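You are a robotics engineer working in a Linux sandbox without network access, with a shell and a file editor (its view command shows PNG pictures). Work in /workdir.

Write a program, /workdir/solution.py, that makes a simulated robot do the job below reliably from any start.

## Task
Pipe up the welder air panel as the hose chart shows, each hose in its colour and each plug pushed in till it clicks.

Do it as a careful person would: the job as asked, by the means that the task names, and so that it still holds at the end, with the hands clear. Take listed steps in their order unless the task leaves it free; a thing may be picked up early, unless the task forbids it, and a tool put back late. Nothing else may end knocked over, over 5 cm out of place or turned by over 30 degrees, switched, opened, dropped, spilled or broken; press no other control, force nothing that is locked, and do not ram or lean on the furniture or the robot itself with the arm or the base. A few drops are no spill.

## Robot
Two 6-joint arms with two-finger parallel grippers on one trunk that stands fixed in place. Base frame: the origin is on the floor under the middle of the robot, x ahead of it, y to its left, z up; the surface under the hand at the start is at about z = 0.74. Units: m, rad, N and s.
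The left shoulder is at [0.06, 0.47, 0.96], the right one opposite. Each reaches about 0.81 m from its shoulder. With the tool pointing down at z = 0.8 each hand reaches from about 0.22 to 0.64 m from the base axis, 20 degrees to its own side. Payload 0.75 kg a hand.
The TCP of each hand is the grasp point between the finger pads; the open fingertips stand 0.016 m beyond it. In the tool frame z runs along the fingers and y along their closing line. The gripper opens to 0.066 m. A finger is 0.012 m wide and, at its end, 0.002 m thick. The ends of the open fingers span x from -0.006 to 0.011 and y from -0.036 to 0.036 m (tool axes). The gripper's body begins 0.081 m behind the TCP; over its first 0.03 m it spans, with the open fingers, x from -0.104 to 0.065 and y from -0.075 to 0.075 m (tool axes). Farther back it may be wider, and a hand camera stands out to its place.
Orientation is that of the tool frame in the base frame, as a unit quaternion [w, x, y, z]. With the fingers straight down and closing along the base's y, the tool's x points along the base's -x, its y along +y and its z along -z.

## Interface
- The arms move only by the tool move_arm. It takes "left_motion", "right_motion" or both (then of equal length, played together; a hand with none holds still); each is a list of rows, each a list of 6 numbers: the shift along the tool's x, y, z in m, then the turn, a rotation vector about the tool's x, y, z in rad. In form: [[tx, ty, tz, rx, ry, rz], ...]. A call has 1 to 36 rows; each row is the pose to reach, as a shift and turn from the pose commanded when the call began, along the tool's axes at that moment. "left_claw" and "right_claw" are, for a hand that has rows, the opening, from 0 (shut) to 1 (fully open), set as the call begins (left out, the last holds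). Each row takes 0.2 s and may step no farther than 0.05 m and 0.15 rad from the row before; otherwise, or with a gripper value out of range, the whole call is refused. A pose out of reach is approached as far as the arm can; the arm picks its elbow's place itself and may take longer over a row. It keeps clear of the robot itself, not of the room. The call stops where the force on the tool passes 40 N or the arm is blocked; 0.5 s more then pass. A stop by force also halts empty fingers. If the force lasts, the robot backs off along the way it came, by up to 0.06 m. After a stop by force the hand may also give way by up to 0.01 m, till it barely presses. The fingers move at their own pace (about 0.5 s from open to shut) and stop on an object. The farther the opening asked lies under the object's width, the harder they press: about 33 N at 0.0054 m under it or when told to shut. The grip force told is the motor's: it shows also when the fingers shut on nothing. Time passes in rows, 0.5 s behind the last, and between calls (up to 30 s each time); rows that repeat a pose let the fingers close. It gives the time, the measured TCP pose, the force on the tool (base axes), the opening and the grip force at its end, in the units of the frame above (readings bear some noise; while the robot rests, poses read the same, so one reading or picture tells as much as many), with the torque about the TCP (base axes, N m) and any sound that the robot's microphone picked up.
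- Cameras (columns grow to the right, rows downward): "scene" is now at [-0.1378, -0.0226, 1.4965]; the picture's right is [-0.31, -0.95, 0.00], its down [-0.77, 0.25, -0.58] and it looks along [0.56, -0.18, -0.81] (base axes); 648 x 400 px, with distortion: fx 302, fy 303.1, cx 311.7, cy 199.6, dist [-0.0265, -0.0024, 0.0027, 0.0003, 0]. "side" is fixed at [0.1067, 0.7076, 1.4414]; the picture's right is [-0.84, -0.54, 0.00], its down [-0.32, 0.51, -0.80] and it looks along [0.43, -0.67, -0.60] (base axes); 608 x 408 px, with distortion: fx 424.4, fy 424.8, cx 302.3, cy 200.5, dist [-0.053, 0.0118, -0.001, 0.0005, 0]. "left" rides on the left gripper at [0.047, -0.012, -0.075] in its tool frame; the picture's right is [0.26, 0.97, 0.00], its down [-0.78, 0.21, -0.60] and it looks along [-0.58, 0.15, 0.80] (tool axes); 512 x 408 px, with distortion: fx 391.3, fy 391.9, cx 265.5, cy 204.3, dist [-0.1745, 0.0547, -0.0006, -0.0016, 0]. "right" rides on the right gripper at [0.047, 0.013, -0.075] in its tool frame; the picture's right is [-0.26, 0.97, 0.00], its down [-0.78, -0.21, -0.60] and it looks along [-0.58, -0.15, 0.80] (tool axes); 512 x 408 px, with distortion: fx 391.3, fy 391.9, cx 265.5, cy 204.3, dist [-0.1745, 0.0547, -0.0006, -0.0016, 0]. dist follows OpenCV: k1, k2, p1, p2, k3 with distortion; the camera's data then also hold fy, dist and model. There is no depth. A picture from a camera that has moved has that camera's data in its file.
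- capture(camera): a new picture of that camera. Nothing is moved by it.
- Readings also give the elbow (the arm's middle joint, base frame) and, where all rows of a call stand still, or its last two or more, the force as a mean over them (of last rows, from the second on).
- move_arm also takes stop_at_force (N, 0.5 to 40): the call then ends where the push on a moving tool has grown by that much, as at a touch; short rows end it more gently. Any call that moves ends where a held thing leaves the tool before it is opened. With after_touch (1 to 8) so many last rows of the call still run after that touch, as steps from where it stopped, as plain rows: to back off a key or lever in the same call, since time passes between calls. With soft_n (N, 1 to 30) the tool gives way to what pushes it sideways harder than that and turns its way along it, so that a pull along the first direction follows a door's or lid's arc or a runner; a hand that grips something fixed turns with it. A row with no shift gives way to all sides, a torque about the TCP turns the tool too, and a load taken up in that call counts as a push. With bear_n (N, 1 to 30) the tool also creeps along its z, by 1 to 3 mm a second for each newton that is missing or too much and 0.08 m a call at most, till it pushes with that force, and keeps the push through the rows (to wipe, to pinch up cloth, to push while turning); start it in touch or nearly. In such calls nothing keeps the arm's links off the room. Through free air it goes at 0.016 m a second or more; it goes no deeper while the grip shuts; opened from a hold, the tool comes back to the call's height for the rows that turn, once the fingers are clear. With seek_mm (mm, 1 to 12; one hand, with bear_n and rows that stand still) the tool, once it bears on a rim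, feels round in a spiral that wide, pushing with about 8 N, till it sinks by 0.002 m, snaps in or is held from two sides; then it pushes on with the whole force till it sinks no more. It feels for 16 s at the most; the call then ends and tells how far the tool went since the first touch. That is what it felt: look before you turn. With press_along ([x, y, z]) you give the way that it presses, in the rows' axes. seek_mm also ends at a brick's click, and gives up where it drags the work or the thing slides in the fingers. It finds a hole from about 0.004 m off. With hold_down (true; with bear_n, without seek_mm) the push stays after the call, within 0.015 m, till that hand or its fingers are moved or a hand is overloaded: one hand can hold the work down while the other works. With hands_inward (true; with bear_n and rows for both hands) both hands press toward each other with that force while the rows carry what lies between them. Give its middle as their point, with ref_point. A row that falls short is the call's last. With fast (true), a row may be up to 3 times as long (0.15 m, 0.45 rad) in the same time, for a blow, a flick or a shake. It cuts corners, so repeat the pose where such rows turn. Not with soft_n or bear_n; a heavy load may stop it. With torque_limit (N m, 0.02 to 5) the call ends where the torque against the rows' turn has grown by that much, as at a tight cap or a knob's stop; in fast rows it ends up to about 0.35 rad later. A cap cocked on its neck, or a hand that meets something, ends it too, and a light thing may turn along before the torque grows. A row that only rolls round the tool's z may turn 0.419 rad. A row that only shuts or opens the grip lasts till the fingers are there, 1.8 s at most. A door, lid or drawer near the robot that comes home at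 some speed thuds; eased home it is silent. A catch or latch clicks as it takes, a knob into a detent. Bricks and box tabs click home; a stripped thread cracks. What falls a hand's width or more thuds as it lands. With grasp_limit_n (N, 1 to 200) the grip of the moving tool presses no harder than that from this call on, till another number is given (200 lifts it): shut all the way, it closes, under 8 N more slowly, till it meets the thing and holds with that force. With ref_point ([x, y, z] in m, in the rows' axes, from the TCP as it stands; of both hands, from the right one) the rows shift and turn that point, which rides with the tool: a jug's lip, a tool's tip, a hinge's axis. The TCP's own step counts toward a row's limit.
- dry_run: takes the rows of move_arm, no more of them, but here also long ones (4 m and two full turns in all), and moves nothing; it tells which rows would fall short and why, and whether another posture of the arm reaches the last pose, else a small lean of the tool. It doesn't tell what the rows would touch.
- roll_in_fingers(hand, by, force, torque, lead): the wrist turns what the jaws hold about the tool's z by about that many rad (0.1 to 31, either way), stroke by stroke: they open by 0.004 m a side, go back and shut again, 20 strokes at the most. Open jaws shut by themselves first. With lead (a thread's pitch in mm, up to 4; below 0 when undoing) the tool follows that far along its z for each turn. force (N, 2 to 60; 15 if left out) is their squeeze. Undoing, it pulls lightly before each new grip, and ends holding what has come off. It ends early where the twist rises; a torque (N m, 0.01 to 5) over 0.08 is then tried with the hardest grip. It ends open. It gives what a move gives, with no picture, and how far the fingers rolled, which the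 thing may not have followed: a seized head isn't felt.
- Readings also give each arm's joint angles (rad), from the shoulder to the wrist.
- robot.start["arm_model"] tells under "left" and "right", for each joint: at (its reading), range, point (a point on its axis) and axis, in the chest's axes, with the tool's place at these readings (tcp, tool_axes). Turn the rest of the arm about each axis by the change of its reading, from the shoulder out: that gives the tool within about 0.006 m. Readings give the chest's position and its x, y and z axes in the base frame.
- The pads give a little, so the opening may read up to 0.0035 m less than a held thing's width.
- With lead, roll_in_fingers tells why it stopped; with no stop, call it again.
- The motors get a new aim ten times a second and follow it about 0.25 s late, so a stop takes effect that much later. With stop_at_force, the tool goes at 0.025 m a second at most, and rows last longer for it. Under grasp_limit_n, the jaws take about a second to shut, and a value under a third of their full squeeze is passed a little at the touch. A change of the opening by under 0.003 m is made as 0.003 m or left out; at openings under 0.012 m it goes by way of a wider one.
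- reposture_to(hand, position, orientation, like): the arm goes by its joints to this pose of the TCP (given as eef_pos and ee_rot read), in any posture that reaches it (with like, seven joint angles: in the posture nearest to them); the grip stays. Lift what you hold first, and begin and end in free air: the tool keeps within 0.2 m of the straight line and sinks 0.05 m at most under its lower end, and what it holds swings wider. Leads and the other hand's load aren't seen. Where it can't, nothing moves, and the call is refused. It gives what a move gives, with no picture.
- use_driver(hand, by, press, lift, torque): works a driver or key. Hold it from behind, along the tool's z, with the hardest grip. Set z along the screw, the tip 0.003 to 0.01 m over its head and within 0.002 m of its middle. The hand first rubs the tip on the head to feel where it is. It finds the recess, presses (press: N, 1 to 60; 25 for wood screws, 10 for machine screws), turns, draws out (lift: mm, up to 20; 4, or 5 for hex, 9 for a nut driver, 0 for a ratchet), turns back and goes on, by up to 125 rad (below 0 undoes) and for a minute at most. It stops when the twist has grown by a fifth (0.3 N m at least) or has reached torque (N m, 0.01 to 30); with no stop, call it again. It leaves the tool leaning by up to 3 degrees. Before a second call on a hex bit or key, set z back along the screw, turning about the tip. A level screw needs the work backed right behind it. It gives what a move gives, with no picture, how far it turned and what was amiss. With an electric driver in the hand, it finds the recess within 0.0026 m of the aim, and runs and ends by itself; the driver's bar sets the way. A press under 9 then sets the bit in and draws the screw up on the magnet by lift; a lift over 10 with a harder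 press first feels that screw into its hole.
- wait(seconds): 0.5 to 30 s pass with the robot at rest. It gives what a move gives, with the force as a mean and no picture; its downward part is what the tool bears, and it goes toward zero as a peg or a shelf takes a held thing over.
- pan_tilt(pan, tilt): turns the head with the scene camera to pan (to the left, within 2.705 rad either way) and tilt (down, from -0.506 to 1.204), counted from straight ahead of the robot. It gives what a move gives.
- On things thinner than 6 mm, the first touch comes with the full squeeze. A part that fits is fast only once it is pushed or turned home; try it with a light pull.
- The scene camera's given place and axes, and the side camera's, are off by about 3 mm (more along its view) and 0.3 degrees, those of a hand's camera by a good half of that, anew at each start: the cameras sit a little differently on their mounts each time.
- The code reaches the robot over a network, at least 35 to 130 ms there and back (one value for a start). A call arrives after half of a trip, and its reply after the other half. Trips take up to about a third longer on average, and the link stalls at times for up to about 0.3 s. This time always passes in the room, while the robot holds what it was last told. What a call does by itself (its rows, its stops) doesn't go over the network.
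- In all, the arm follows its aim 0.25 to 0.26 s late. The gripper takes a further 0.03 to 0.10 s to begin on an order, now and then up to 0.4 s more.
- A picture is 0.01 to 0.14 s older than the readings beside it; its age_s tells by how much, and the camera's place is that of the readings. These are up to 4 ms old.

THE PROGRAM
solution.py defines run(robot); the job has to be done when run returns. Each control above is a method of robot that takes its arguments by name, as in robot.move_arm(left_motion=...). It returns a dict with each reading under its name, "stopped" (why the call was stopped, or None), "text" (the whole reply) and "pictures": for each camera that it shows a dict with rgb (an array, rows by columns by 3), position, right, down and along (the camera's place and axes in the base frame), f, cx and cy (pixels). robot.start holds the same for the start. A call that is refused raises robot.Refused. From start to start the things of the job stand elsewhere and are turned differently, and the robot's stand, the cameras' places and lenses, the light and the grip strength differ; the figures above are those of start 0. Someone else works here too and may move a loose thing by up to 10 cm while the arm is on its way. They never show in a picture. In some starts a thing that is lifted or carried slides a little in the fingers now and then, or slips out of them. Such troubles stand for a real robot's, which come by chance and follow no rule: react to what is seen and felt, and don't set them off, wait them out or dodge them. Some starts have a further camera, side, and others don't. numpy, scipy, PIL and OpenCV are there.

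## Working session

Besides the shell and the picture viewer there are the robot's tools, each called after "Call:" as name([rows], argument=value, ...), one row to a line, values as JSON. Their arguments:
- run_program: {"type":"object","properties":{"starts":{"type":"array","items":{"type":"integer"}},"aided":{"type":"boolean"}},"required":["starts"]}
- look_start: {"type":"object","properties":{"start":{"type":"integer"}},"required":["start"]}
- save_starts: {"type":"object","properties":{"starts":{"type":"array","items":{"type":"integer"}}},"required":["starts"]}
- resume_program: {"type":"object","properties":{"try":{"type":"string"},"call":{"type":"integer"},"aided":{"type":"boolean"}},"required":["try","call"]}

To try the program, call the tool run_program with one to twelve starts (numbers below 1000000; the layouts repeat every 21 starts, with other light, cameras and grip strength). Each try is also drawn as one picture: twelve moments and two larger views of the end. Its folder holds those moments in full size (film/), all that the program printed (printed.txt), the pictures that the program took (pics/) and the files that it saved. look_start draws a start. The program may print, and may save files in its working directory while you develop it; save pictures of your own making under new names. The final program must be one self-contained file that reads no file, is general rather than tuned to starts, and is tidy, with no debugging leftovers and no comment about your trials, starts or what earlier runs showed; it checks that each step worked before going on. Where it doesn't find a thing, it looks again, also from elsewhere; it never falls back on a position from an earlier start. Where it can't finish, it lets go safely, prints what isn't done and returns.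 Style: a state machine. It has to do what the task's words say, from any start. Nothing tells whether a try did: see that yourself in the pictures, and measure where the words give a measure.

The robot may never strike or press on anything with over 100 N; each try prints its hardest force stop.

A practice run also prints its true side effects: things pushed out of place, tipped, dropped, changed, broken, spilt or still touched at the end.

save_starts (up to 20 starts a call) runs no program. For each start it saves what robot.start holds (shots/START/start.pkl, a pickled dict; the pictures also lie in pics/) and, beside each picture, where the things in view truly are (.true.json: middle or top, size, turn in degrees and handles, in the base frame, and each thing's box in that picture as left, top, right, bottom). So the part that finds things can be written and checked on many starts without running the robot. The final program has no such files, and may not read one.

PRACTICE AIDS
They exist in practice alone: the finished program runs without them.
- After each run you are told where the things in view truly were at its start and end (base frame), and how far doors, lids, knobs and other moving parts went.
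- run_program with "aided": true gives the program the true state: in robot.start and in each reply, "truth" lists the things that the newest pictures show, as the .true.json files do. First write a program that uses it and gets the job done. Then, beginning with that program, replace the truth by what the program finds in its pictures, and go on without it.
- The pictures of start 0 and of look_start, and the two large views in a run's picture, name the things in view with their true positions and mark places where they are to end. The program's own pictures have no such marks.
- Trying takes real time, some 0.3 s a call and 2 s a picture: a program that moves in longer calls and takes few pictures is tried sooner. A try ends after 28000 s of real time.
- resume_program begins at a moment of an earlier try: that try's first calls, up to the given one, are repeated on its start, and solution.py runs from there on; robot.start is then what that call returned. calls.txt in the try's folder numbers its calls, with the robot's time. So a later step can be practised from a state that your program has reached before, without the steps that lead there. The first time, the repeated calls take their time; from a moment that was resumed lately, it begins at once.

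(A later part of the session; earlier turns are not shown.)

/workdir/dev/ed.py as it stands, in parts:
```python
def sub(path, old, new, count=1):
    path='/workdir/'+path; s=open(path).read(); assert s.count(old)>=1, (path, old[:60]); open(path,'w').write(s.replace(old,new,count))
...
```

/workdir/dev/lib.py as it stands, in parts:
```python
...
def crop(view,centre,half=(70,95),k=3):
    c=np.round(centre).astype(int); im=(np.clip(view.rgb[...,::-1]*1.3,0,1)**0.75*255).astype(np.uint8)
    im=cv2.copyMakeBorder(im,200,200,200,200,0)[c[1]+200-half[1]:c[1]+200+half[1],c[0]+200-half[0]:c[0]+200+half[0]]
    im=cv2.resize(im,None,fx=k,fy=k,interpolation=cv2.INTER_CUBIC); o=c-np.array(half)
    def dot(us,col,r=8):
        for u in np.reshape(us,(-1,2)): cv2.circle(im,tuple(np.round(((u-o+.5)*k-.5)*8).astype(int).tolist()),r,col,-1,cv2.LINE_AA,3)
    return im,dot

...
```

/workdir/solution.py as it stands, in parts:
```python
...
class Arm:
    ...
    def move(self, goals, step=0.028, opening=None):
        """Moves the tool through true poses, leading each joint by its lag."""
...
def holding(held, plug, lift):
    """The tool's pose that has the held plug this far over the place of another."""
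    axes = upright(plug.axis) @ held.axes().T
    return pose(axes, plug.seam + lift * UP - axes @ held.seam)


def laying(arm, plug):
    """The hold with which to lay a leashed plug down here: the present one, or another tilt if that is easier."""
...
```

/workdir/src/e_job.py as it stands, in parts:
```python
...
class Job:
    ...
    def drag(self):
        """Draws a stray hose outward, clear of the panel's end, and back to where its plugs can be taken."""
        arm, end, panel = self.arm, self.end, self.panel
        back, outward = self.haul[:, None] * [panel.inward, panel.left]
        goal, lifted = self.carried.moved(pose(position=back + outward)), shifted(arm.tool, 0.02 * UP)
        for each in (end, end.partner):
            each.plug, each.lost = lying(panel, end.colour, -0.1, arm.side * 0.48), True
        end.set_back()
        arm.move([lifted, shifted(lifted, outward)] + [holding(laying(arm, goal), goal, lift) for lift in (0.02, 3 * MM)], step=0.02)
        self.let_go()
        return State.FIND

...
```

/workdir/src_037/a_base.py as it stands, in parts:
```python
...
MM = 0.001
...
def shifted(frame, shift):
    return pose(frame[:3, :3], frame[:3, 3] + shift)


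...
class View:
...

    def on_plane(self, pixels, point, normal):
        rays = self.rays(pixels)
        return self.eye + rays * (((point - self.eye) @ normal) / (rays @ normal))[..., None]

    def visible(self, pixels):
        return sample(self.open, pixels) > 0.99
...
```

```bash
cd /workdir && cat src/c_arm.py; sed -n 305,318p src/e_job.py
```

```text
# ---------------------------------------------------------------- the arms

class Chain:
    """The kinematics of one arm: swing, lift and elbow, then a wrist of twist, bend and spin."""

    USED = [0, 1, 3, 4, 5, 6]

    def __init__(self, model, chest, side):
        points = np.vstack([model["point"], model["tcp"]])[[1, 3, 5, 7]] + chest
        self.signs = np.array([-side, 1, 1, -side, 1, -side])
        self.low, self.high = np.array(model["range"])[self.USED].T
        self.shoulder = points[0]
        self.upper, self.fore, self.hand = np.linalg.norm(np.diff(points, axis=0), axis=1)
        upper = (points[1] - points[0]) @ turn(UP * self.signs[0] * model["at"][0])
        self.crank = np.arctan2(upper[0], upper[2]) - model["at"][1]

    def forward(self, joints):
        swing, lift, elbow, twist, bend, spin = joints * self.signs
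        base = turn(UP * swing)
        upper, fore = base @ turn(LEFT * (lift + self.crank)), base @ turn(LEFT * (lift + elbow))
        axes = fore @ turn(UP * twist) @ turn(LEFT * bend) @ turn(UP * spin)
        return pose(axes, self.shoulder + self.upper * upper[:, 2] + self.fore * fore[:, 2] + self.hand * axes[:, 2])

    def inverse(self, tool, branch):
        """The joint angles for a tool pose with the wrist bent to this side (1 or -1), or None."""
        wrist = tool[:3, 3] - self.hand * tool[:3, 2] - self.shoulder
        span = np.linalg.norm(wrist)
        if not 0.05 < span < self.upper + self.fore:
            return None
        swing, slope = np.arctan2(wrist[1], wrist[0]), np.arccos(wrist[2] / span)
        excess = (self.upper ** 2 - self.fore ** 2) / span
        lift = slope - np.arccos((span + excess) / (2 * self.upper)) - self.crank
        pitch = slope + np.arccos((span - excess) / (2 * self.fore))
        rest = (turn(UP * swing) @ turn(LEFT * pitch)).T @ tool[:3, :3]
        twist = np.arctan2(branch * rest[1, 2], branch * rest[0, 2])
        spin = np.arctan2(branch * rest[2, 1], -branch * rest[2, 0])
        bend = branch * np.arccos(np.clip(rest[2, 2], -1, 1))
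        return self.signs * [swing, lift, pitch - lift, twist, bend, spin]


class Calibration:
    """A Kalman filter over the panel's place and, per arm, its joints' errors and its camera's seat.

    A joint's error is a lasting zero and a play that changes as the arm moves.
    """

    PANEL = np.array([8 * MM, 7 * MM, 0.012, 0.5 * MM])
    ZEROS = np.array([0.025, 0.01, 0.01, 0.05, 0.04, 0.05])
    PLAY = np.array([0.0015, 0.0015, 0.0015, 0.003, 0.003, 0.003])
    SEAT = np.array([2 * MM] * 3 + [0.003] * 3)

    def __init__(self, panel):
        self.state = np.concatenate([panel, np.zeros(36)])
        self.spread = np.diag(np.concatenate([self.PANEL] + [self.ZEROS, self.PLAY, self.SEAT] * 2) ** 2)
        self.postures = dict.fromkeys(HANDS, np.zeros(6))

    @property
    def panel(self):
        return Panel(*self.state[:4])

    @staticmethod
    def slots(arm):
        return np.append(np.arange(4), 4 + 18 * HANDS.index(arm.hand) + np.arange(18))

    def errors(self, arm):
        return self.state[self.slots(arm)[4:16]].reshape(2, 6).sum(0)

    def frames(self, arm, values=None):
        """The true poses of the arm's tool and camera."""
        values = self.state[self.slots(arm)] if values is None else values
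        tool = arm.chain.forward(arm.joints + values[4:10] + values[10:16])
        return tool, tool @ pose(turn(values[19:22]), values[16:19]) @ arm.mount

    def fade(self, arm):
        """Forgets the play as far as the arm has moved since its last picture."""
        kept = 0.95 * np.exp(-np.linalg.norm(arm.joints - self.postures[arm.hand]) / 0.5)
        play = self.slots(arm)[10:16]
        self.postures[arm.hand] = arm.joints
        self.state[play] *= kept
        self.spread[play] *= kept
        self.spread[:, play] *= kept
        self.spread[play, play] += (1 - kept ** 2) * self.PLAY ** 2

    def learn(self, arm, view):
        """Learns from the rings in a hand picture; gives the ports whose rings it has used."""
        slots = self.slots(arm)
        prior, spread = self.state[slots], self.spread[np.ix_(slots, slots)]

        def expected(values):
            ports, camera = Panel(*values[:4]).ports, self.frames(arm, values)[1]
            distances = np.linalg.norm(ports - camera[:3, 3], axis=1)
            return np.column_stack([view.project(ports, camera), np.log(distances)]).ravel()

        def fit(rings):
            rows = np.concatenate([3 * port + np.arange(3) for port in rings])
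            readings = np.concatenate([ring[0] for ring in rings.values()])
            noise, values = block_diag(*[ring[1] for ring in rings.values()]), prior
            for _ in range(3):
                slopes = jacobian(expected, values)[rows]
                surprise = readings - expected(values)[rows] + slopes @ (values - prior)
                weight = np.linalg.inv(slopes @ spread @ slopes.T + noise)
                values = prior + spread @ slopes.T @ weight @ surprise
            return surprise @ weight @ surprise, slopes, weight, surprise

        panel = self.panel
        seen = [(spot[0], measure_ring(view, panel, place(panel.frame, np.append(0, spot))))
                for spot in spot_rings(view, panel)]
        seen = [(across, ring) for across, ring in seen if ring is not None]
        namings = set()
        for shift in np.arange(-0.05, 0.051, 0.004):
            misses = np.abs(np.array([across + shift for across, _ in seen])[:, None] - Panel.SIDEWAYS)
            namings.add(tuple((k, row.argmin()) for k, row in enumerate(misses) if row.min() < 0.012))
        fits = []
        for naming in namings - {()}:
            rings = {port: seen[k][1] for k, port in naming}
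            cost, *rest = fit(rings)
            if cost < 25 + 8 * len(rings):
                fits.append((cost - 20 * len(rings), rings, rest))
        if not fits:
            return []
        _, rings, (slopes, weight, surprise) = min(fits, key=lambda entry: entry[0])
        gain = self.spread[:, slots] @ slopes.T @ weight
        self.state = self.state + gain @ surprise
        self.spread = self.spread - gain @ slopes @ self.spread[slots]
        return sorted(rings)


class Arm:
    """One arm: what it reads, where it truly is, what it holds, and moves in true poses."""

    # How far each joint gives way to a torque, in rad per N m.
    GIVE = np.array([4.7, 3.6, 2.5, 16, 4.5, 30]) * 1e-3

    def __init__(self, robot, hand):
        self.robot, self.hand = robot, hand
        self.side = 1 if hand == "left" else -1
        self.chain = Chain(robot.start["arm_model"][hand], robot.start["chest position"], self.side)
        self.calibration = self.held = None
        self.clicked = False
        self.take(robot.start)
        self.aim, self.astray = self.read, True
        self.mount = np.linalg.inv(self.read) @ View(robot.start["pictures"][hand]).frame

    def take(self, reply):
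        w, x, y, z = reply[self.hand + "_ee_rot"]
        self.branch = 1 if reply[self.hand + "_joint angles"][5] > 0 else -1
        self.read = pose(Rotation.from_quat([x, y, z, w]).as_matrix(), reply[self.hand + "_eef_pos"])
        self.gap, self.clock = reply[self.hand + "_finger_gap"], reply["clock"]
        self.force = np.array(reply[self.hand + "_ft_force"])
        self.listen(reply)

    def listen(self, reply):
        """Notes whether a plug has clicked home, and has not popped out again."""
        heard = str(reply.get("heard"))
        self.clicked = (self.clicked or "snap" in heard or "click" in heard) and "pop" not in heard

    @property
    def joints(self):
        return self.chain.inverse(self.read, self.branch)

    @property
    def errors(self):
        return np.zeros(6) if self.calibration is None else self.calibration.errors(self)

    @property
    def tool(self):
        return self.chain.forward(self.joints + self.errors)

    def lags(self, joints):
        """How far friction and weight make each joint trail its aim when it rises and when it falls."""
        lever = self.chain.upper * np.sin(joints[1] + self.chain.crank)
        return 1e-3 * np.array([[4, 1 - 25 * lever, 0.5, 2, 5, 1.5], [-4, -24 - 95 * lever, -11.5, -2, -4, -1.5]])

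    def give(self, force, point):
        """How far each joint gives way when this point of the tool presses with this force."""
        return self.GIVE * (force @ jacobian(lambda joints: place(self.chain.forward(joints), point), self.joints + self.errors))

    def solve(self, goal, branch):
        """The joint readings at which the tool is truly at goal, or None if the arm works badly there."""
        joints = self.chain.inverse(goal, branch)
        if joints is None:
            return None
        joints = joints - self.errors
        inside = np.all((joints > self.chain.low + 0.04) & (joints < self.chain.high - 0.04))
        return joints if inside and joints[2] > 0.6 and branch * joints[4] > 0.2 and abs(joints[3]) < 2.5 else None

    def resting(self, joints):
        """The pose to command so that the arm comes to rest at these joint readings."""
        return self.chain.forward(joints + self.lags(joints).mean(0))

    def jump(self, joints):
        """Goes to a posture by the joints, after which the commanded pose is known exactly."""
        if joints is None:
            raise Trouble("the pose is out of reach")
        aim = self.resting(joints)
        x, y, z, w = Rotation.from_matrix(aim[:3, :3]).as_quat().tolist()
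        reply = self.robot.reposture_to(hand=self.hand, position=aim[:3, 3].tolist(), orientation=[w, x, y, z],
                                        like=np.insert(joints, 2, 0).tolist())
        self.take(reply)
        self.aim, self.astray = aim, False
        if reply["stopped"]:
            self.aim, self.astray = self.resting(self.joints), True
            raise Trouble("the arm was stopped: " + str(reply["stopped"]))

    def send(self, aims, opening=None):
        """Commands read poses, one a row."""
        steps = [np.linalg.inv(self.aim) @ aim for aim in aims]
        order = {self.hand + "_motion": [np.append(step[:3, 3], turn_vector(step[:3, :3])).tolist() for step in steps]}
        if opening is not None:
            order[self.hand + "_claw"] = float(np.clip(opening / FULL_OPENING, 0, 1))
        reply = self.robot.move_arm(**order)
        self.take(reply)
        self.aim = aims[-1]
        if "now the measured one" in reply["text"]:
            self.aim, self.astray = self.resting(self.joints), True
        return reply

    @property
    def lead(self):
        """How far each joint's aim is ahead of it now."""
        return self.chain.inverse(self.aim, self.branch) - self.joints

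    def slide(self, goal, lead, pulse=False):
        """One short step to a true pose with this lead, which is exact while no joint turns back.

        A pulse stays there for a moment only and takes the step back.
        """
        joints = self.chain.inverse(goal, self.branch)
        if joints is None:
            raise Trouble("the pose is out of reach")
        aim = self.chain.forward(joints - self.errors + lead)
        aims = [between(self.aim, aim, share) for share in shares(self.aim, aim, 0.04, 0.12)]
        return self.send(aims + [aim, aim] + aims[::-1] + [self.aim] if pulse else aims)

    def grip(self, opening):
        self.send([self.aim] * 2, opening)

    def path(self, goals, step):
        """Joint angles along straight lines through true poses; bad stretches are bridged by the joints."""
        stations, tool = [self.joints], self.tool
        for goal in goals:
            for share in shares(tool, goal, step, 0.12):
                joints = self.solve(between(tool, goal, share), self.branch)
                if joints is not None:
                    count = int(np.abs(joints - stations[-1]).max() / 0.2) + 1
                    stations += list(np.linspace(stations[-1], joints, count + 1)[1:])
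            tool = goal
        if joints is None:
            raise Trouble("the pose is out of reach")
        return stations

    def move(self, goals, step=0.028, opening=None):
        """Moves the tool through true poses, leading each joint by its lag."""
        stations = self.path(goals, step)
        way, aims = np.zeros(6), [self.aim]
        for before, joints in zip(stations, stations[1:]):
            way = np.where(np.abs(joints - before) > 7e-4, np.sign(joints - before), way)
            rising, falling = self.lags(joints)
            aim = self.chain.forward(joints + (rising * (1 + way) + falling * (1 - way)) / 2)
            aims += [between(aims[-1], aim, share) for share in shares(aims[-1], aim, 0.048, 0.145)]
        for first in range(1, len(aims), 36):
            reply = self.send(aims[first:first + 36], opening)
            if reply["stopped"]:
                break
        return reply

    def travel(self, goals, **options):
        """A move through free air, which has to arrive."""
        reply = self.move(goals, **options)
        if reply["stopped"]:
            raise Trouble("the move was stopped: " + str(reply["stopped"]))
        if np.linalg.norm((self.tool - goals[-1])[:3, 3]) > 0.02:
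            self.astray = True
            raise Trouble("the hand did not arrive")

    def feel(self, goals):
        """Goes down through true poses in short steps, until the fingers stand on something."""
        for goal in goals:
            before = self.aim
            self.slide(goal, self.lead)
            if self.force[2] > 9 or self.astray:
                break
        if self.force[2] > 9 and not self.astray:
            self.send([before])

    def look(self, hidden=()):
        """A picture from the hand's camera, placed where it truly is, with these plugs blanked out.

        It also measures how the held plug lies between the fingers.
        """
        reply = self.robot.capture(camera=self.hand)
        self.listen(reply)
        view = View(reply["pictures"][self.hand])
        self.read = view.frame @ np.linalg.inv(self.mount)
        self.calibration.fade(self)
        view.tool, view.frame = self.calibration.frames(self)
        for side in (-1, 1):
            view.hide(place(view.tool, (FINGER + [0, self.gap / 2, 0]) * [1, side, 1]), 4)
        held = [] if self.held is None else [fit_held(view, self.held).moved(view.tool)]
        view.bare = view.open.copy()
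        for plug in held + list(hidden):
            for corners in plug.hulls():
                view.hide(corners, 1)
        before = view.frame
        view.rings = self.calibration.learn(self, view)
        view.tool, view.frame = self.calibration.frames(self)
        for plug in held:
            self.held = plug.moved(np.linalg.inv(view.tool) @ view.frame @ np.linalg.inv(before))
        return view


def shares(first, second, step, angle):
    """Equal parts of the way between two poses, none longer than step or turning more than angle."""
    spin = np.linalg.norm(turn_vector(first[:3, :3].T @ second[:3, :3]))
    count = int(np.ceil(max(np.linalg.norm((second - first)[:3, 3]) / step, spin / angle, 1e-6)))
    return np.arange(1, count + 1) / count


        self.end = self.step = None
        if max(arm.clock for arm in self.arms) > TIME_ALLOWED:
            return State.FINISH
        if not ends:
            return State.INSPECT
        if begun:
            self.end = min(begun, key=lambda end: not end.tried)
        else:
            self.step = Planner(self.ends, self.crossings, self.panel, self.arms).next_step()
            self.end = end = self.step.end
            if self.step.port == end.partner.port:
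                end.port, end.partner.port = end.partner.port, end.port
        return State.PLAN if self.end.fresh and self.end.looks else State.FIND
```

```bash
cd /workdir/dev && python - <<'P'
from ed import *
sub('src/a_base.py','''    def on_plane(self, pixels, point, normal):
        rays = self.rays(pixels)
        return self.eye + rays * (((point - self.eye) @ normal) / (rays @ normal))[..., None]

''','')
sub('src/e_job.py','''        arm.move([lifted, shifted(lifted, outward)] + [holding(laying(arm, goal), goal, lift) for lift in (0.02, 3 * MM)], step=0.02)
''','''        lowered = [holding(laying(arm, goal), goal, lift) for lift in (0.02, 3 * MM)]
        arm.move([lifted, shifted(lifted, outward), *lowered], step=0.02)
''')
P
cd /workdir && ./build.sh final && python -c "import solution; print('ok')" && grep -c on_plane solution.py; cp -r src src_038; cp solution.py solution_038.py
```

```text
ok
0
```

Call:
run_program(starts=[158,159,160,161,162,163,164,165,166,167,168,169])

```text
start 158: the program ran to its end; ended at 992 s after 744 calls; force stops 4, the hardest at 40 N; side effects: none; picture: runs/038_start158/film.png
truly, at the start (base frame, m): blue air hose middle [0.286, 0.197, 0.744]; blue hose plug middle [0.378, 0.264, 0.748], turned -66.0 degrees; blue hose plug middle [0.397, 0.22, 0.748], turned -66.0 degrees; red air hose middle [0.299, 0.345, 0.744]; red hose plug middle [0.41, 0.367, 0.748], turned -91.0 degrees; red hose plug middle [0.409, 0.319, 0.748], turned -91.0 degrees; yellow air hose middle [0.398, 0.202, 0.752]; yellow hose plug middle [0.503, 0.162, 0.748], turned -123.0 degrees; yellow hose plug middle [0.476, 0.122, 0.748], turned -123.0 degrees; black air hose middle [0.316, -0.028, 0.744];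 black hose plug middle [0.431, -0.021, 0.748], turned -98.0 degrees; black hose plug middle [0.421, -0.068, 0.748], turned -98.0 degrees; green air hose middle [0.285, 0.049, 0.744]; green hose plug middle [0.394, 0.078, 0.748], turned -87.0 degrees; green hose plug middle [0.398, 0.03, 0.748], turned -89.0 degrees; yellow air hose middle [0.359, -0.28, 0.744]
truly, at the end (base frame, m): blue air hose middle [0.441, 0.281, 0.783]; blue hose plug middle [0.538, 0.213, 0.791], turned -90.0 degrees; blue hose plug middle [0.538, 0.35, 0.79], turned -89.0 degrees; red air hose middle [0.43, 0.28, 0.771]; red hose plug middle [0.539, 0.309, 0.79], turned -90.0 degrees; red hose plug middle [0.539, 0.255, 0.79], turned -90.0 degrees; yellow air hose middle [0.45, 0.094, 0.786]; yellow hose plug middle [0.539, 0.021, 0.79], turned -90.0 degrees; yellow hose plug middle [0.539, 0.17, 0.79], turned -89.0 degrees; black air hose middle [0.43, 0.091, 0.772]; black hose plug middle [0.539, 0.117, 0.79], turned -90.0 degrees; black hose plug middle [0.539, 0.063, 0.79], turned -91.0 degrees; green air hose middle [0.431, -0.068, 0.776]; green hose plug middle [0.538, -0.117, 0.79], turned 90.0 degrees; green hose plug middle [0.539, -0.021, 0.79], turned 90.0 degrees; yellow air hose middle [0.44, -0.115, 0.781]

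start 159: the program ran to its end; ended at 1094 s after 802 calls; force stops 6, the hardest at 44 N; side effects: none; picture: runs/038_start159/film.png
truly, at the start (base frame, m): blue air hose middle [0.259, 0.105, 0.745]; blue hose plug middle [0.359, 0.162, 0.748], turned -74.0 degrees; blue hose plug middle [0.374, 0.099, 0.748], turned -81.0 degrees; red air hose middle [0.359, 0.263, 0.744]; red hose plug middle [0.47, 0.288, 0.748], turned -89.0 degrees; red hose plug middle [0.471, 0.24, 0.748], turned -89.0 degrees; yellow air hose middle [0.386, 0.097, 0.744]; yellow hose plug middle [0.498, 0.081, 0.748], turned -111.0 degrees; yellow hose plug middle [0.481, 0.036, 0.748], turned -111.0 degrees; black air hose middle [0.296, -0.185, 0.744]; black hose plug middle [0.39, -0.122, 0.748], turned -68.0 degrees; black hose plug middle [0.408, -0.166, 0.748], turned -68.0 degrees; green air hose middle [0.374, -0.085, 0.744]; green hose plug middle [0.481, -0.078, 0.748], turned -88.0 degrees; green hose plug middle [0.483, -0.126, 0.748], turned -89.0 degrees; yellow air hose middle [0.293, -0.345, 0.744]
truly, at the end (base frame, m): blue air hose middle [0.442, 0.181, 0.78]; blue hose plug middle [0.539, 0.113, 0.79], turned -92.0 degrees; blue hose plug middle [0.537, 0.25, 0.79], turned -89.0 degrees; red air hose middle [0.431, 0.18, 0.769]; red hose plug middle [0.539, 0.209, 0.79], turned -90.0 degrees; red hose plug middle [0.539, 0.155, 0.79], turned -90.0 degrees; yellow air hose middle [0.445, -0.002, 0.782]; yellow hose plug middle [0.537, -0.078, 0.79], turned -92.0 degrees; yellow hose plug middle [0.539, 0.07, 0.79], turned -89.0 degrees; black air hose middle [0.429, -0.019, 0.779]; black hose plug middle [0.539, -0.037, 0.79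], turned 89.0 degrees; black hose plug middle [0.539, 0.017, 0.79], turned 90.0 degrees; green air hose middle [0.433, -0.155, 0.77]; green hose plug middle [0.538, -0.121, 0.79], turned -90.0 degrees; green hose plug middle [0.537, -0.217, 0.79], turned -90.0 degrees; yellow air hose middle [0.44, -0.216, 0.778]
grasp, blue plug for port 14: the fingers closed to 4.8 mm
grasp, blue plug for port 15: the fingers closed to 0.0 mm
relay, blue plug for port 15: the hand did not arrive
plan, blue plug for port 15: there is no room for the fingers
push, red plug for port 13: the plug gives way in the fingers

start 160: the program ran to its end; ended at 1145 s after 822 calls; force stops 5, the hardest at 40 N; side effects: none; picture: runs/038_start160/film.png
truly, at the start (base frame, m): blue air hose middle [0.374, 0.169, 0.744]; blue hose plug middle [0.487, 0.175, 0.748], turned -99.0 degrees; blue hose plug middle [0.48, 0.128, 0.748], turned -99.0 degrees; red air hose middle [0.344, 0.274, 0.744]; red hose plug middle [0.452, 0.309, 0.748], turned -85.0 degrees; red hose plug middle [0.457, 0.261, 0.748], turned -85.0 degrees; yellow air hose middle [0.348, 0.043, 0.744]; yellow hose plug middle [0.457, 0.072, 0.748], turned -87.0 degrees; yellow hose plug middle [0.46, 0.025, 0.748], turned -87.0 degrees; black air hose middle [0.394, -0.144, 0.744]; black hose plug middle [0.507, -0.129, 0.748], turned -95.0 degrees; black hose plug middle [0.503, -0.177, 0.748], turned -95.0 degrees; green air hose middle [0.288, -0.055, 0.744]; green hose plug middle [0.394, -0.015, 0.748], turned -82.0 degrees; green hose plug middle [0.401, -0.063, 0.748], turned -82.0 degrees; yellow air hose middle [0.328, -0.372, 0.744]
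truly, at the end (base frame, m): blue air hose middle [0.431, 0.184, 0.783]; blue hose plug middle [0.538, 0.113, 0.79], turned 89.0 degrees; blue hose plug middle [0.538, 0.251, 0.79], turned 90.0 degrees; red air hose middle [0.429, 0.182, 0.775]; red hose plug middle [0.539, 0.209, 0.79], turned -90.0 degrees; red hose plug middle [0.537, 0.155, 0.79], turned -90.0 degrees; yellow air hose middle [0.446, -0.004, 0.786]; yellow hose plug middle [0.539, -0.079, 0.79], turned -91.0 degrees; yellow hose plug middle [0.539, 0.07, 0.79], turned -89.0 degrees; black air hose middle [0.431, -0.009, 0.771]; black hose plug middle [0.539, -0.037, 0.79], turned 89.0 degrees; black hose plug middle [0.539, 0.017, 0.789], turned 89.0 degrees; green air hose middle [0.437, -0.169, 0.778]; green hose plug middle [0.538, -0.217, 0.791], turned -90.0 degrees; green hose plug middle [0.539, -0.122, 0.79], turned -89.0 degrees; yellow air hose middle [0.432, -0.218, 0.773]
plan, black plug for port 7: there is no room for the fingers
plan, black plug for port 7: there is no room for the fingers
plan, black plug for port 7: there is no room for the fingers
plan, blue plug for port 1: there is no room for the fingers

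start 161: the program ran to its end; ended at 1998 s after 1382 calls; force stops 7, the hardest at 40 N; side effects: none; picture: runs/038_start161/film.png
truly, at the start (base frame, m): blue air hose middle [0.335, 0.166, 0.744]; blue hose plug middle [0.449, 0.18, 0.748], turned -94.0 degrees; blue hose plug middle [0.443, 0.133, 0.748], turned -95.0 degrees; red air hose middle [0.365, 0.256, 0.744]; red hose plug middle [0.456, 0.322, 0.748], turned -67.0 degrees; red hose plug middle [0.477, 0.278, 0.748], turned -66.0 degrees; yellow air hose middle [0.3, 0.079, 0.747]; yellow hose plug middle [0.415, 0.061, 0.748], turned -110.0 degrees; yellow hose plug middle [0.389, 0.012, 0.748], turned -114.0 degrees; black air hose middle [0.288, -0.146, 0.747]; black hose plug middle [0.399, -0.126, 0.748], turned -92.0 degrees; black hose plug middle [0.398, -0.175, 0.748], turned -94.0 degrees; green air hose middle [0.382, 0.024, 0.744]; green hose plug middle [0.494, 0.041, 0.748], turned -94.0 degrees; green hose plug middle [0.492, -0.007, 0.748], turned -93.0 degrees; yellow air hose middle [0.386, -0.382, 0.744]
truly, at the end (base frame, m): blue air hose middle [0.443, 0.181, 0.781]; blue hose plug middle [0.539, 0.113, 0.79], turned -91.0 degrees; blue hose plug middle [0.539, 0.251, 0.79], turned -89.0 degrees; red air hose middle [0.431, 0.18, 0.769]; red hose plug middle [0.539, 0.209, 0.79], turned -90.0 degrees; red hose plug middle [0.539, 0.155, 0.79], turned -90.0 degrees; yellow air hose middle [0.434, -0.002, 0.786]; yellow hose plug middle [0.539, -0.079, 0.79], turned 87.0 degrees; yellow hose plug middle [0.539, 0.071, 0.79], turned 91.0 degrees; black air hose middle [0.429, -0.011, 0.778]; black hose plug middle [0.539, -0.037, 0.79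], turned 90.0 degrees; black hose plug middle [0.538, 0.017, 0.79], turned 90.0 degrees; green air hose middle [0.431, -0.169, 0.775]; green hose plug middle [0.539, -0.217, 0.79], turned 90.0 degrees; green hose plug middle [0.539, -0.121, 0.79], turned 90.0 degrees; yellow air hose middle [0.44, -0.216, 0.783]
plan, red plug for port 16: there is no room for the fingers
grasp, red plug for port 16: the fingers closed to 0.0 mm
grasp, red plug for port 16: the fingers closed to 0.0 mm
grasp, red plug for port 16: the fingers closed to 0.0 mm
grasp, red plug for port 16: the fingers closed to 0.0 mm
grasp, red plug for port 16: the fingers closed to 0.0 mm

start 162: the program ran to its end; ended at 1038 s after 765 calls; force stops 3, the hardest at 40 N; side effects: none; picture: runs/038_start162/film.png
truly, at the start (base frame, m): blue air hose middle [0.34, 0.217, 0.744]; blue hose plug middle [0.441, 0.267, 0.748], turned -77.0 degrees; blue hose plug middle [0.455, 0.222, 0.748], turned -76.0 degrees; red air hose middle [0.387, 0.337, 0.744]; red hose plug middle [0.481, 0.4, 0.748], turned -68.0 degrees; red hose plug middle [0.499, 0.356, 0.748], turned -68.0 degrees; yellow air hose middle [0.332, 0.132, 0.744]; yellow hose plug middle [0.44, 0.173, 0.748], turned -81.0 degrees; yellow hose plug middle [0.443, 0.125, 0.748], turned -81.0 degrees; black air hose middle [0.341, -0.083, 0.747]; black hose plug middle [0.449, -0.055, 0.748], turned 111.0 degrees; black hose plug middle [0.446, -0.093, 0.75], turned 74.0 degrees; green air hose middle [0.356, -0.003, 0.744]; green hose plug middle [0.449, 0.057, 0.748], turned -72.0 degrees; green hose plug middle [0.471, 0.013, 0.748], turned -70.0 degrees; yellow air hose middle [0.379, -0.296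, 0.744]
truly, at the end (base frame, m): blue air hose middle [0.442, 0.282, 0.782]; blue hose plug middle [0.538, 0.213, 0.79], turned -91.0 degrees; blue hose plug middle [0.539, 0.35, 0.79], turned -89.0 degrees; red air hose middle [0.43, 0.281, 0.77]; red hose plug middle [0.538, 0.309, 0.79], turned -91.0 degrees; red hose plug middle [0.538, 0.255, 0.79], turned -90.0 degrees; yellow air hose middle [0.446, 0.095, 0.78]; yellow hose plug middle [0.539, 0.021, 0.79], turned -91.0 degrees; yellow hose plug middle [0.539, 0.17, 0.79], turned -89.0 degrees; black air hose middle [0.434, 0.082, 0.78]; black hose plug middle [0.538, 0.117, 0.79], turned 91.0 degrees; black hose plug middle [0.539, 0.063, 0.79], turned 89.0 degrees; green air hose middle [0.431, -0.069, 0.771]; green hose plug middle [0.538, -0.021, 0.79], turned -90.0 degrees; green hose plug middle [0.538, -0.117, 0.79], turned -89.0 degrees; yellow air hose middle [0.44, -0.115, 0.778]
grasp, black plug for port 6: the fingers closed to 13.7 mm

start 163: the program ran to its end; ended at 1026 s after 796 calls; force stops 1, the hardest at 40 N; side effects: none; picture: runs/038_start163/film.png
truly, at the start (base frame, m): blue air hose middle [0.322, 0.262, 0.744]; blue hose plug middle [0.421, 0.314, 0.748], turned -71.0 degrees; blue hose plug middle [0.437, 0.269, 0.748], turned -71.0 degrees; red air hose middle [0.335, 0.497, 0.744]; red hose plug middle [0.445, 0.469, 0.748], turned -117.0 degrees; red hose plug middle [0.423, 0.426, 0.748], turned -117.0 degrees; yellow air hose middle [0.256, 0.207, 0.747]; yellow hose plug middle [0.36, 0.239, 0.75], turned 113.0 degrees; yellow hose plug middle [0.362, 0.214, 0.748], turned 88.0 degrees; black air hose middle [0.289,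 0.01, 0.744]; black hose plug middle [0.402, 0.021, 0.748], turned -97.0 degrees; black hose plug middle [0.397, -0.027, 0.748], turned -97.0 degrees; green air hose middle [0.324, 0.095, 0.744]; green hose plug middle [0.431, 0.132, 0.748], turned -82.0 degrees; green hose plug middle [0.437, 0.085, 0.748], turned -84.0 degrees; yellow air hose middle [0.26, -0.209, 0.744]
truly, at the end (base frame, m): blue air hose middle [0.392, 0.334, 0.779]; blue hose plug middle [0.488, 0.263, 0.79], turned -91.0 degrees; blue hose plug middle [0.488, 0.401, 0.789], turned -89.0 degrees; red air hose middle [0.38, 0.333, 0.769]; red hose plug middle [0.489, 0.359, 0.79], turned -90.0 degrees; red hose plug middle [0.488, 0.305, 0.79], turned -90.0 degrees; yellow air hose middle [0.385, 0.134, 0.777]; yellow hose plug middle [0.489, 0.071, 0.79], turned 89.0 degrees; yellow hose plug middle [0.488, 0.22, 0.79], turned 91.0 degrees; black air hose middle [0.378, 0.142, 0.779]; black hose plug middle [0.489, 0.167, 0.79], turned -91.0 degrees; black hose plug middle [0.488, 0.113, 0.79], turned -90.0 degrees; green air hose middle [0.381, -0.018, 0.771]; green hose plug middle [0.488, 0.029, 0.79], turned -90.0 degrees; green hose plug middle [0.489, -0.067, 0.79], turned -90.0 degrees; yellow air hose middle [0.39, -0.066, 0.777]
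grasp, yellow plug for port 5: the fingers were held up
push, black plug for port 6: the plug gives way in the fingers

start 164: the program ran to its end; ended at 1268 s after 995 calls; force stops 22, the hardest at 40 N; side effects: none; picture: runs/038_start164/film.png
truly, at the start (base frame, m): blue air hose middle [0.38, 0.124, 0.744]; blue hose plug middle [0.477, 0.172, 0.748], turned -65.0 degrees; blue hose plug middle [0.497, 0.129, 0.748], turned -65.0 degrees; red air hose middle [0.342, 0.255, 0.744]; red hose plug middle [0.455, 0.266, 0.748], turned -97.0 degrees; red hose plug middle [0.449, 0.218, 0.748], turned -97.0 degrees; yellow air hose middle [0.29, 0.068, 0.744]; yellow hose plug middle [0.403, 0.078, 0.748], turned -97.0 degrees; yellow hose plug middle [0.397, 0.031, 0.748], turned -97.0 degrees; black air hose middle [0.285, -0.107, 0.744]; black hose plug middle [0.398, -0.121, 0.748], turned -110.0 degrees; black hose plug middle [0.382, -0.166, 0.748], turned -109.0 degrees; green air hose middle [0.395, -0.012, 0.744]; green hose plug middle [0.501, 0.029, 0.748], turned -81.0 degrees; green hose plug middle [0.509, -0.018, 0.748], turned -81.0 degrees; yellow air hose middle [0.322, -0.336, 0.744]
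truly, at the end (base frame, m): blue air hose middle [0.432, 0.172, 0.784]; blue hose plug middle [0.538, 0.113, 0.79], turned 89.0 degrees; blue hose plug middle [0.538, 0.251, 0.79], turned 91.0 degrees; red air hose middle [0.429, 0.181, 0.774]; red hose plug middle [0.539, 0.209, 0.79], turned -90.0 degrees; red hose plug middle [0.538, 0.155, 0.79], turned -90.0 degrees; yellow air hose middle [0.435, -0.005, 0.772]; yellow hose plug middle [0.538, 0.071, 0.79], turned -89.0 degrees; yellow hose plug middle [0.539, -0.079, 0.79], turned -91.0 degrees; black air hose middle [0.434, -0.014, 0.775]; black hose plug middle [0.539, -0.037, 0.79], turned -92.0 degrees; black hose plug middle [0.539, 0.017, 0.79], turned -89.0 degrees; green air hose middle [0.437, -0.17, 0.778]; green hose plug middle [0.538, -0.217, 0.79], turned -90.0 degrees; green hose plug middle [0.539, -0.122, 0.79], turned -89.0 degrees; yellow air hose middle [0.432, -0.22, 0.772]
grasp, green plug for port 11: the fingers closed to 0.0 mm

start 165: the program ran to its end; ended at 1034 s after 781 calls; force stops 4, the hardest at 40 N; side effects: none; picture: runs/038_start165/film.png
truly, at the start (base frame, m): blue air hose middle [0.325, 0.286, 0.744]; blue hose plug middle [0.436, 0.312, 0.748], turned -89.0 degrees; blue hose plug middle [0.437, 0.264, 0.748], turned -89.0 degrees; red air hose middle [0.295, 0.431, 0.744]; red hose plug middle [0.407, 0.41, 0.748], turned -113.0 degrees; red hose plug middle [0.388, 0.366, 0.748], turned -113.0 degrees; yellow air hose middle [0.315, 0.189, 0.744]; yellow hose plug middle [0.426, 0.212, 0.748], turned -91.0 degrees; yellow hose plug middle [0.425, 0.164, 0.748], turned -91.0 degrees; black air hose middle [0.296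, -0.012, 0.744]; black hose plug middle [0.404, 0.023, 0.748], turned -84.0 degrees; black hose plug middle [0.408, -0.024, 0.748], turned -84.0 degrees; green air hose middle [0.386, 0.008, 0.745]; green hose plug middle [0.487, 0.053, 0.748], turned -73.0 degrees; green hose plug middle [0.502, 0.007, 0.748], turned -72.0 degrees; yellow air hose middle [0.289, -0.239, 0.751]
truly, at the end (base frame, m): blue air hose middle [0.442, 0.332, 0.777]; blue hose plug middle [0.539, 0.263, 0.79], turned -90.0 degrees; blue hose plug middle [0.538, 0.401, 0.79], turned -89.0 degrees; red air hose middle [0.429, 0.322, 0.776]; red hose plug middle [0.538, 0.359, 0.79], turned -90.0 degrees; red hose plug middle [0.538, 0.305, 0.79], turned -90.0 degrees; yellow air hose middle [0.447, 0.145, 0.786]; yellow hose plug middle [0.539, 0.22, 0.79], turned 91.0 degrees; yellow hose plug middle [0.538, 0.071, 0.79], turned 89.0 degrees; black air hose middle [0.429, 0.141, 0.774]; black hose plug middle [0.539, 0.167, 0.79], turned -90.0 degrees; black hose plug middle [0.538, 0.113, 0.79], turned -90.0 degrees; green air hose middle [0.432, -0.024, 0.773]; green hose plug middle [0.539, -0.067, 0.79], turned 90.0 degrees; green hose plug middle [0.539, 0.029, 0.79], turned 90.0 degrees; yellow air hose middle [0.44, -0.066, 0.783]
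relay, green plug for port 11: the move was stopped: stopped in row 6 (right hand): the force on the tool passed its limit at 40 N (the readings are from after the stop); the commanded pose is now the measured one
grasp, yellow plug for port 12: the fingers closed to 9.0 mm
grasp, yellow plug for port 12: the fingers closed to 4.5 mm
push, blue plug for port 15: the plug gives way in the fingers

start 166: the program ran to its end; ended at 1151 s after 871 calls; force stops 6, the hardest at 40 N; side effects: none; picture: runs/038_start166/film.png
truly, at the start (base frame, m): blue air hose middle [0.288, 0.278, 0.744]; blue hose plug middle [0.396, 0.316, 0.748], turned -83.0 degrees; blue hose plug middle [0.401, 0.268, 0.748], turned -83.0 degrees; red air hose middle [0.371, 0.433, 0.744]; red hose plug middle [0.483, 0.414, 0.748], turned -112.0 degrees; red hose plug middle [0.465, 0.37, 0.748], turned -112.0 degrees; yellow air hose middle [0.283, 0.205, 0.744]; yellow hose plug middle [0.395, 0.218, 0.748], turned -96.0 degrees; yellow hose plug middle [0.39, 0.17, 0.748], turned -96.0 degrees; black air hose middle [0.332, -0.041, 0.744]; black hose plug middle [0.424, 0.022, 0.748], turned -69.0 degrees; black hose plug middle [0.445, -0.022, 0.748], turned -69.0 degrees; green air hose middle [0.38, 0.114, 0.744]; green hose plug middle [0.477, 0.173, 0.748], turned -71.0 degrees; green hose plug middle [0.493, 0.127, 0.748], turned -71.0 degrees; yellow air hose middle [0.37, -0.179, 0.744]
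truly, at the end (base frame, m): blue air hose middle [0.442, 0.332, 0.777]; blue hose plug middle [0.539, 0.263, 0.79], turned -91.0 degrees; blue hose plug middle [0.538, 0.401, 0.79], turned -89.0 degrees; red air hose middle [0.429, 0.322, 0.776]; red hose plug middle [0.538, 0.359, 0.79], turned -90.0 degrees; red hose plug middle [0.539, 0.305, 0.79], turned -90.0 degrees; yellow air hose middle [0.446, 0.145, 0.782]; yellow hose plug middle [0.537, 0.071, 0.79], turned -90.0 degrees; yellow hose plug middle [0.538, 0.22, 0.79], turned -89.0 degrees; black air hose middle [0.431, 0.139, 0.769]; black hose plug middle [0.539, 0.167, 0.79], turned -90.0 degrees; black hose plug middle [0.539, 0.113, 0.79], turned -90.0 degrees; green air hose middle [0.437, -0.02, 0.778]; green hose plug middle [0.539, -0.066, 0.79], turned -92.0 degrees; green hose plug middle [0.539, 0.029, 0.79], turned -90.0 degrees; yellow air hose middle [0.432, -0.068, 0.771]
grasp, green plug for port 9: the fingers closed to 4.4 mm

start 167: the program ran to its end; ended at 1044 s after 768 calls; force stops 5, the hardest at 40 N; side effects: none; picture: runs/038_start167/film.png
truly, at the start (base frame, m): blue air hose middle [0.352, 0.183, 0.744]; blue hose plug middle [0.455, 0.227, 0.748], turned -77.0 degrees; blue hose plug middle [0.467, 0.183, 0.748], turned -81.0 degrees; red air hose middle [0.277, 0.243, 0.744]; red hose plug middle [0.369, 0.313, 0.748], turned -64.0 degrees; red hose plug middle [0.386, 0.267, 0.748], turned -64.0 degrees; yellow air hose middle [0.321, 0.11, 0.744]; yellow hose plug middle [0.431, 0.134, 0.748], turned -91.0 degrees; yellow hose plug middle [0.431, 0.086, 0.748], turned -91.0 degrees; black air hose middle [0.306, -0.129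, 0.744]; black hose plug middle [0.41, -0.084, 0.748], turned -79.0 degrees; black hose plug middle [0.42, -0.131, 0.748], turned -79.0 degrees; green air hose middle [0.306, -0.005, 0.744]; green hose plug middle [0.415, 0.026, 0.748], turned -86.0 degrees; green hose plug middle [0.418, -0.022, 0.748], turned -86.0 degrees; yellow air hose middle [0.321, -0.277, 0.746]
truly, at the end (base frame, m): blue air hose middle [0.443, 0.234, 0.785]; blue hose plug middle [0.539, 0.301, 0.79], turned 90.0 degrees; blue hose plug middle [0.538, 0.163, 0.79], turned 89.0 degrees; red air hose middle [0.429, 0.231, 0.775]; red hose plug middle [0.539, 0.259, 0.79], turned -90.0 degrees; red hose plug middle [0.539, 0.205, 0.79], turned -90.0 degrees; yellow air hose middle [0.435, 0.046, 0.773]; yellow hose plug middle [0.539, 0.121, 0.79], turned -89.0 degrees; yellow hose plug middle [0.538, -0.029, 0.79], turned -91.0 degrees; black air hose middle [0.432, 0.043, 0.776]; black hose plug middle [0.538, 0.013, 0.79], turned -90.0 degrees; black hose plug middle [0.537, 0.066, 0.79], turned -88.0 degrees; green air hose middle [0.431, -0.119, 0.775]; green hose plug middle [0.539, -0.167, 0.79], turned 90.0 degrees; green hose plug middle [0.538, -0.071, 0.79], turned 90.0 degrees; yellow air hose middle [0.439, -0.166, 0.781]
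push, red plug for port 13: the plug gives way in the fingers

start 168: the program ran to its end; ended at 1323 s after 966 calls; force stops 2, the hardest at 40 N; side effects: none; picture: runs/038_start168/film.png
truly, at the start (base frame, m): blue air hose middle [0.273, 0.181, 0.744]; blue hose plug middle [0.351, 0.263, 0.748], turned -56.0 degrees; blue hose plug middle [0.378, 0.223, 0.748], turned -56.0 degrees; red air hose middle [0.315, 0.29, 0.744]; red hose plug middle [0.413, 0.341, 0.748], turned -70.0 degrees; red hose plug middle [0.43, 0.296, 0.748], turned -70.0 degrees; yellow air hose middle [0.285, 0.08, 0.744]; yellow hose plug middle [0.363, 0.162, 0.748], turned -56.0 degrees; yellow hose plug middle [0.39, 0.122, 0.748], turned -56.0 degrees; black air hose middle [0.383, -0.053, 0.744]; black hose plug middle [0.493, -0.024, 0.748], turned -87.0 degrees; black hose plug middle [0.495, -0.072, 0.748], turned -87.0 degrees; green air hose middle [0.356, 0.123, 0.753]; green hose plug middle [0.462, 0.094, 0.748], turned -113.0 degrees; green hose plug middle [0.443, 0.051, 0.748], turned -113.0 degrees; yellow air hose middle [0.395, -0.258, 0.744]
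truly, at the end (base frame, m): blue air hose middle [0.432, 0.283, 0.772]; blue hose plug middle [0.538, 0.351, 0.79], turned -89.0 degrees; blue hose plug middle [0.538, 0.213, 0.79], turned -90.0 degrees; red air hose middle [0.433, 0.285, 0.775]; red hose plug middle [0.538, 0.255, 0.79], turned -91.0 degrees; red hose plug middle [0.539, 0.309, 0.79], turned -90.0 degrees; yellow air hose middle [0.446, 0.095, 0.786]; yellow hose plug middle [0.538, 0.021, 0.79], turned -91.0 degrees; yellow hose plug middle [0.539, 0.17, 0.79], turned -89.0 degrees; black air hose middle [0.431, 0.088, 0.771]; black hose plug middle [0.539, 0.063, 0.79], turned 90.0 degrees; black hose plug middle [0.538, 0.117, 0.79], turned 90.0 degrees; green air hose middle [0.441, -0.071, 0.789]; green hose plug middle [0.539, -0.117, 0.79], turned -90.0 degrees; green hose plug middle [0.539, -0.021, 0.79], turned -90.0 degrees; yellow air hose middle [0.431, -0.118, 0.777]

start 169: the program ran to its end; ended at 958 s after 726 calls; force stops 2, the hardest at 40 N; side effects: none; picture: runs/038_start169/film.png
truly, at the start (base frame, m): blue air hose middle [0.313, 0.268, 0.744]; blue hose plug middle [0.426, 0.26, 0.748], turned -106.0 degrees; blue hose plug middle [0.413, 0.214, 0.748], turned -106.0 degrees; red air hose middle [0.357, 0.376, 0.744]; red hose plug middle [0.463, 0.418, 0.748], turned -81.0 degrees; red hose plug middle [0.47, 0.371, 0.748], turned -81.0 degrees; yellow air hose middle [0.354, 0.138, 0.744]; yellow hose plug middle [0.464, 0.163, 0.748], turned -90.0 degrees; yellow hose plug middle [0.464, 0.115, 0.748], turned -90.0 degrees; black air hose middle [0.312, -0.058, 0.744]; black hose plug middle [0.419, -0.021, 0.748],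 turned -83.0 degrees; black hose plug middle [0.425, -0.068, 0.748], turned -83.0 degrees; green air hose middle [0.346, 0.037, 0.744]; green hose plug middle [0.453, 0.074, 0.748], turned -83.0 degrees; green hose plug middle [0.458, 0.027, 0.748], turned -83.0 degrees; yellow air hose middle [0.296, -0.276, 0.744]
truly, at the end (base frame, m): blue air hose middle [0.44, 0.286, 0.781]; blue hose plug middle [0.538, 0.213, 0.79], turned -90.0 degrees; blue hose plug middle [0.538, 0.351, 0.79], turned -89.0 degrees; red air hose middle [0.431, 0.266, 0.773]; red hose plug middle [0.538, 0.309, 0.79], turned -90.0 degrees; red hose plug middle [0.538, 0.255, 0.79], turned -90.0 degrees; yellow air hose middle [0.447, 0.095, 0.782]; yellow hose plug middle [0.539, 0.021, 0.789], turned -91.0 degrees; yellow hose plug middle [0.539, 0.17, 0.79], turned -89.0 degrees; black air hose middle [0.43, 0.09, 0.768]; black hose plug middle [0.538, 0.117, 0.79], turned -90.0 degrees; black hose plug middle [0.538, 0.063, 0.79], turned -90.0 degrees; green air hose middle [0.431, -0.069, 0.773]; green hose plug middle [0.539, -0.021, 0.79], turned -89.0 degrees; green hose plug middle [0.539, -0.117, 0.79], turned -89.0 degrees; yellow air hose middle [0.44, -0.115, 0.779]
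push, red plug for port 13: the plug gives way in the fingers
```

```bash
cd /workdir; ls runs/038_start158 runs/038_start158/film; ls runs/038_start158/pics | tail -12; tail -15 runs/038_start158/calls.txt | cut -c1-200; cat runs/038_start161/printed.txt
```

```text
runs/038_start158:
calls.txt
film
film.png
pics
printed.txt
solution.py

runs/038_start158/film:
00_0s.png
01_41s.png
02_82s.png
03_111s.png
04_167s.png
05_237s.png
06_331s.png
07_458s.png
08_634s.png
09_728s.png
10_850s.png
11_992s.png
784_left.json
784_left.png
786_left.json
786_left.png
789_right.json
789_right.png
791_right.json
791_right.png
793_right.json
793_right.png
795_right.json
795_right.png
730 973.9 s capture
731 975.6 s move_arm
732 975.6 s capture
733 976.9 s move_arm
734 977.0 s capture
735 980.7 s move_arm
736 984.5 s move_arm
737 984.5 s capture
738 986.1 s move_arm
739 986.1 s capture
740 987.6 s move_arm
741 987.6 s capture
742 988.9 s move_arm
743 989.0 s capture
744 991.7 s move_arm
plan, red plug for port 16: there is no room for the fingers
grasp, red plug for port 16: the fingers closed to 0.0 mm
grasp, red plug for port 16: the fingers closed to 0.0 mm
grasp, red plug for port 16: the fingers closed to 0.0 mm
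grasp, red plug for port 16: the fingers closed to 0.0 mm
grasp, red plug for port 16: the fingers closed to 0.0 mm
```

```bash
cd /workdir && cat > dev/endsheet.py <<'P'
import sys,glob,re
from PIL import Image, ImageDraw
runs=sys.argv[1:]
tiles=[]
for r in runs:
    f=sorted(glob.glob(f'/workdir/runs/{r}/film/*.png'))[-1]
    im=Image.open(f).convert('RGB'); w,h=im.size
    t=im.crop((int(w*.25),int(h*.42),int(w*.75),int(h*.74)))
    t=t.resize((640,int(640*t.size[1]/t.size[0])),Image.LANCZOS)
    ImageDraw.Draw(t).text((3,3),r,fill=(255,0,255)); tiles.append(t)
H=max(t.size[1] for t in tiles)
S=Image.new('RGB',(1280,H*((len(tiles)+1)//2)))
for k,t in enumerate(tiles): S.paste(t,(640*(k%2),H*(k//2)))
S.save('/workdir/dev/pics/end.png'); print(S.size, im.size)
P
python dev/endsheet.py $(cd runs; ls -d 038_*)
```

```text
Traceback (most recent call last):
  File "/workdir/dev/endsheet.py", line 14, in <module>
    S.save('/workdir/dev/pics/end.png'); print(S.size, im.size)
    ~~~~~~^^^^^^^^^^^^^^^^^^^^^^^^^^^^^
FileNotFoundError: [Errno 2] No such file or directory: '/workdir/dev/pics/end.png'
```

```bash
cd /workdir && sed -i 's#/workdir/dev/pics/end.png#/workdir/pics/end.png#' dev/endsheet.py && ls -d pics && python dev/endsheet.py $(cd runs; ls -d 038_*)
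```

```text
pics
(1280, 1536) (640, 400)
```

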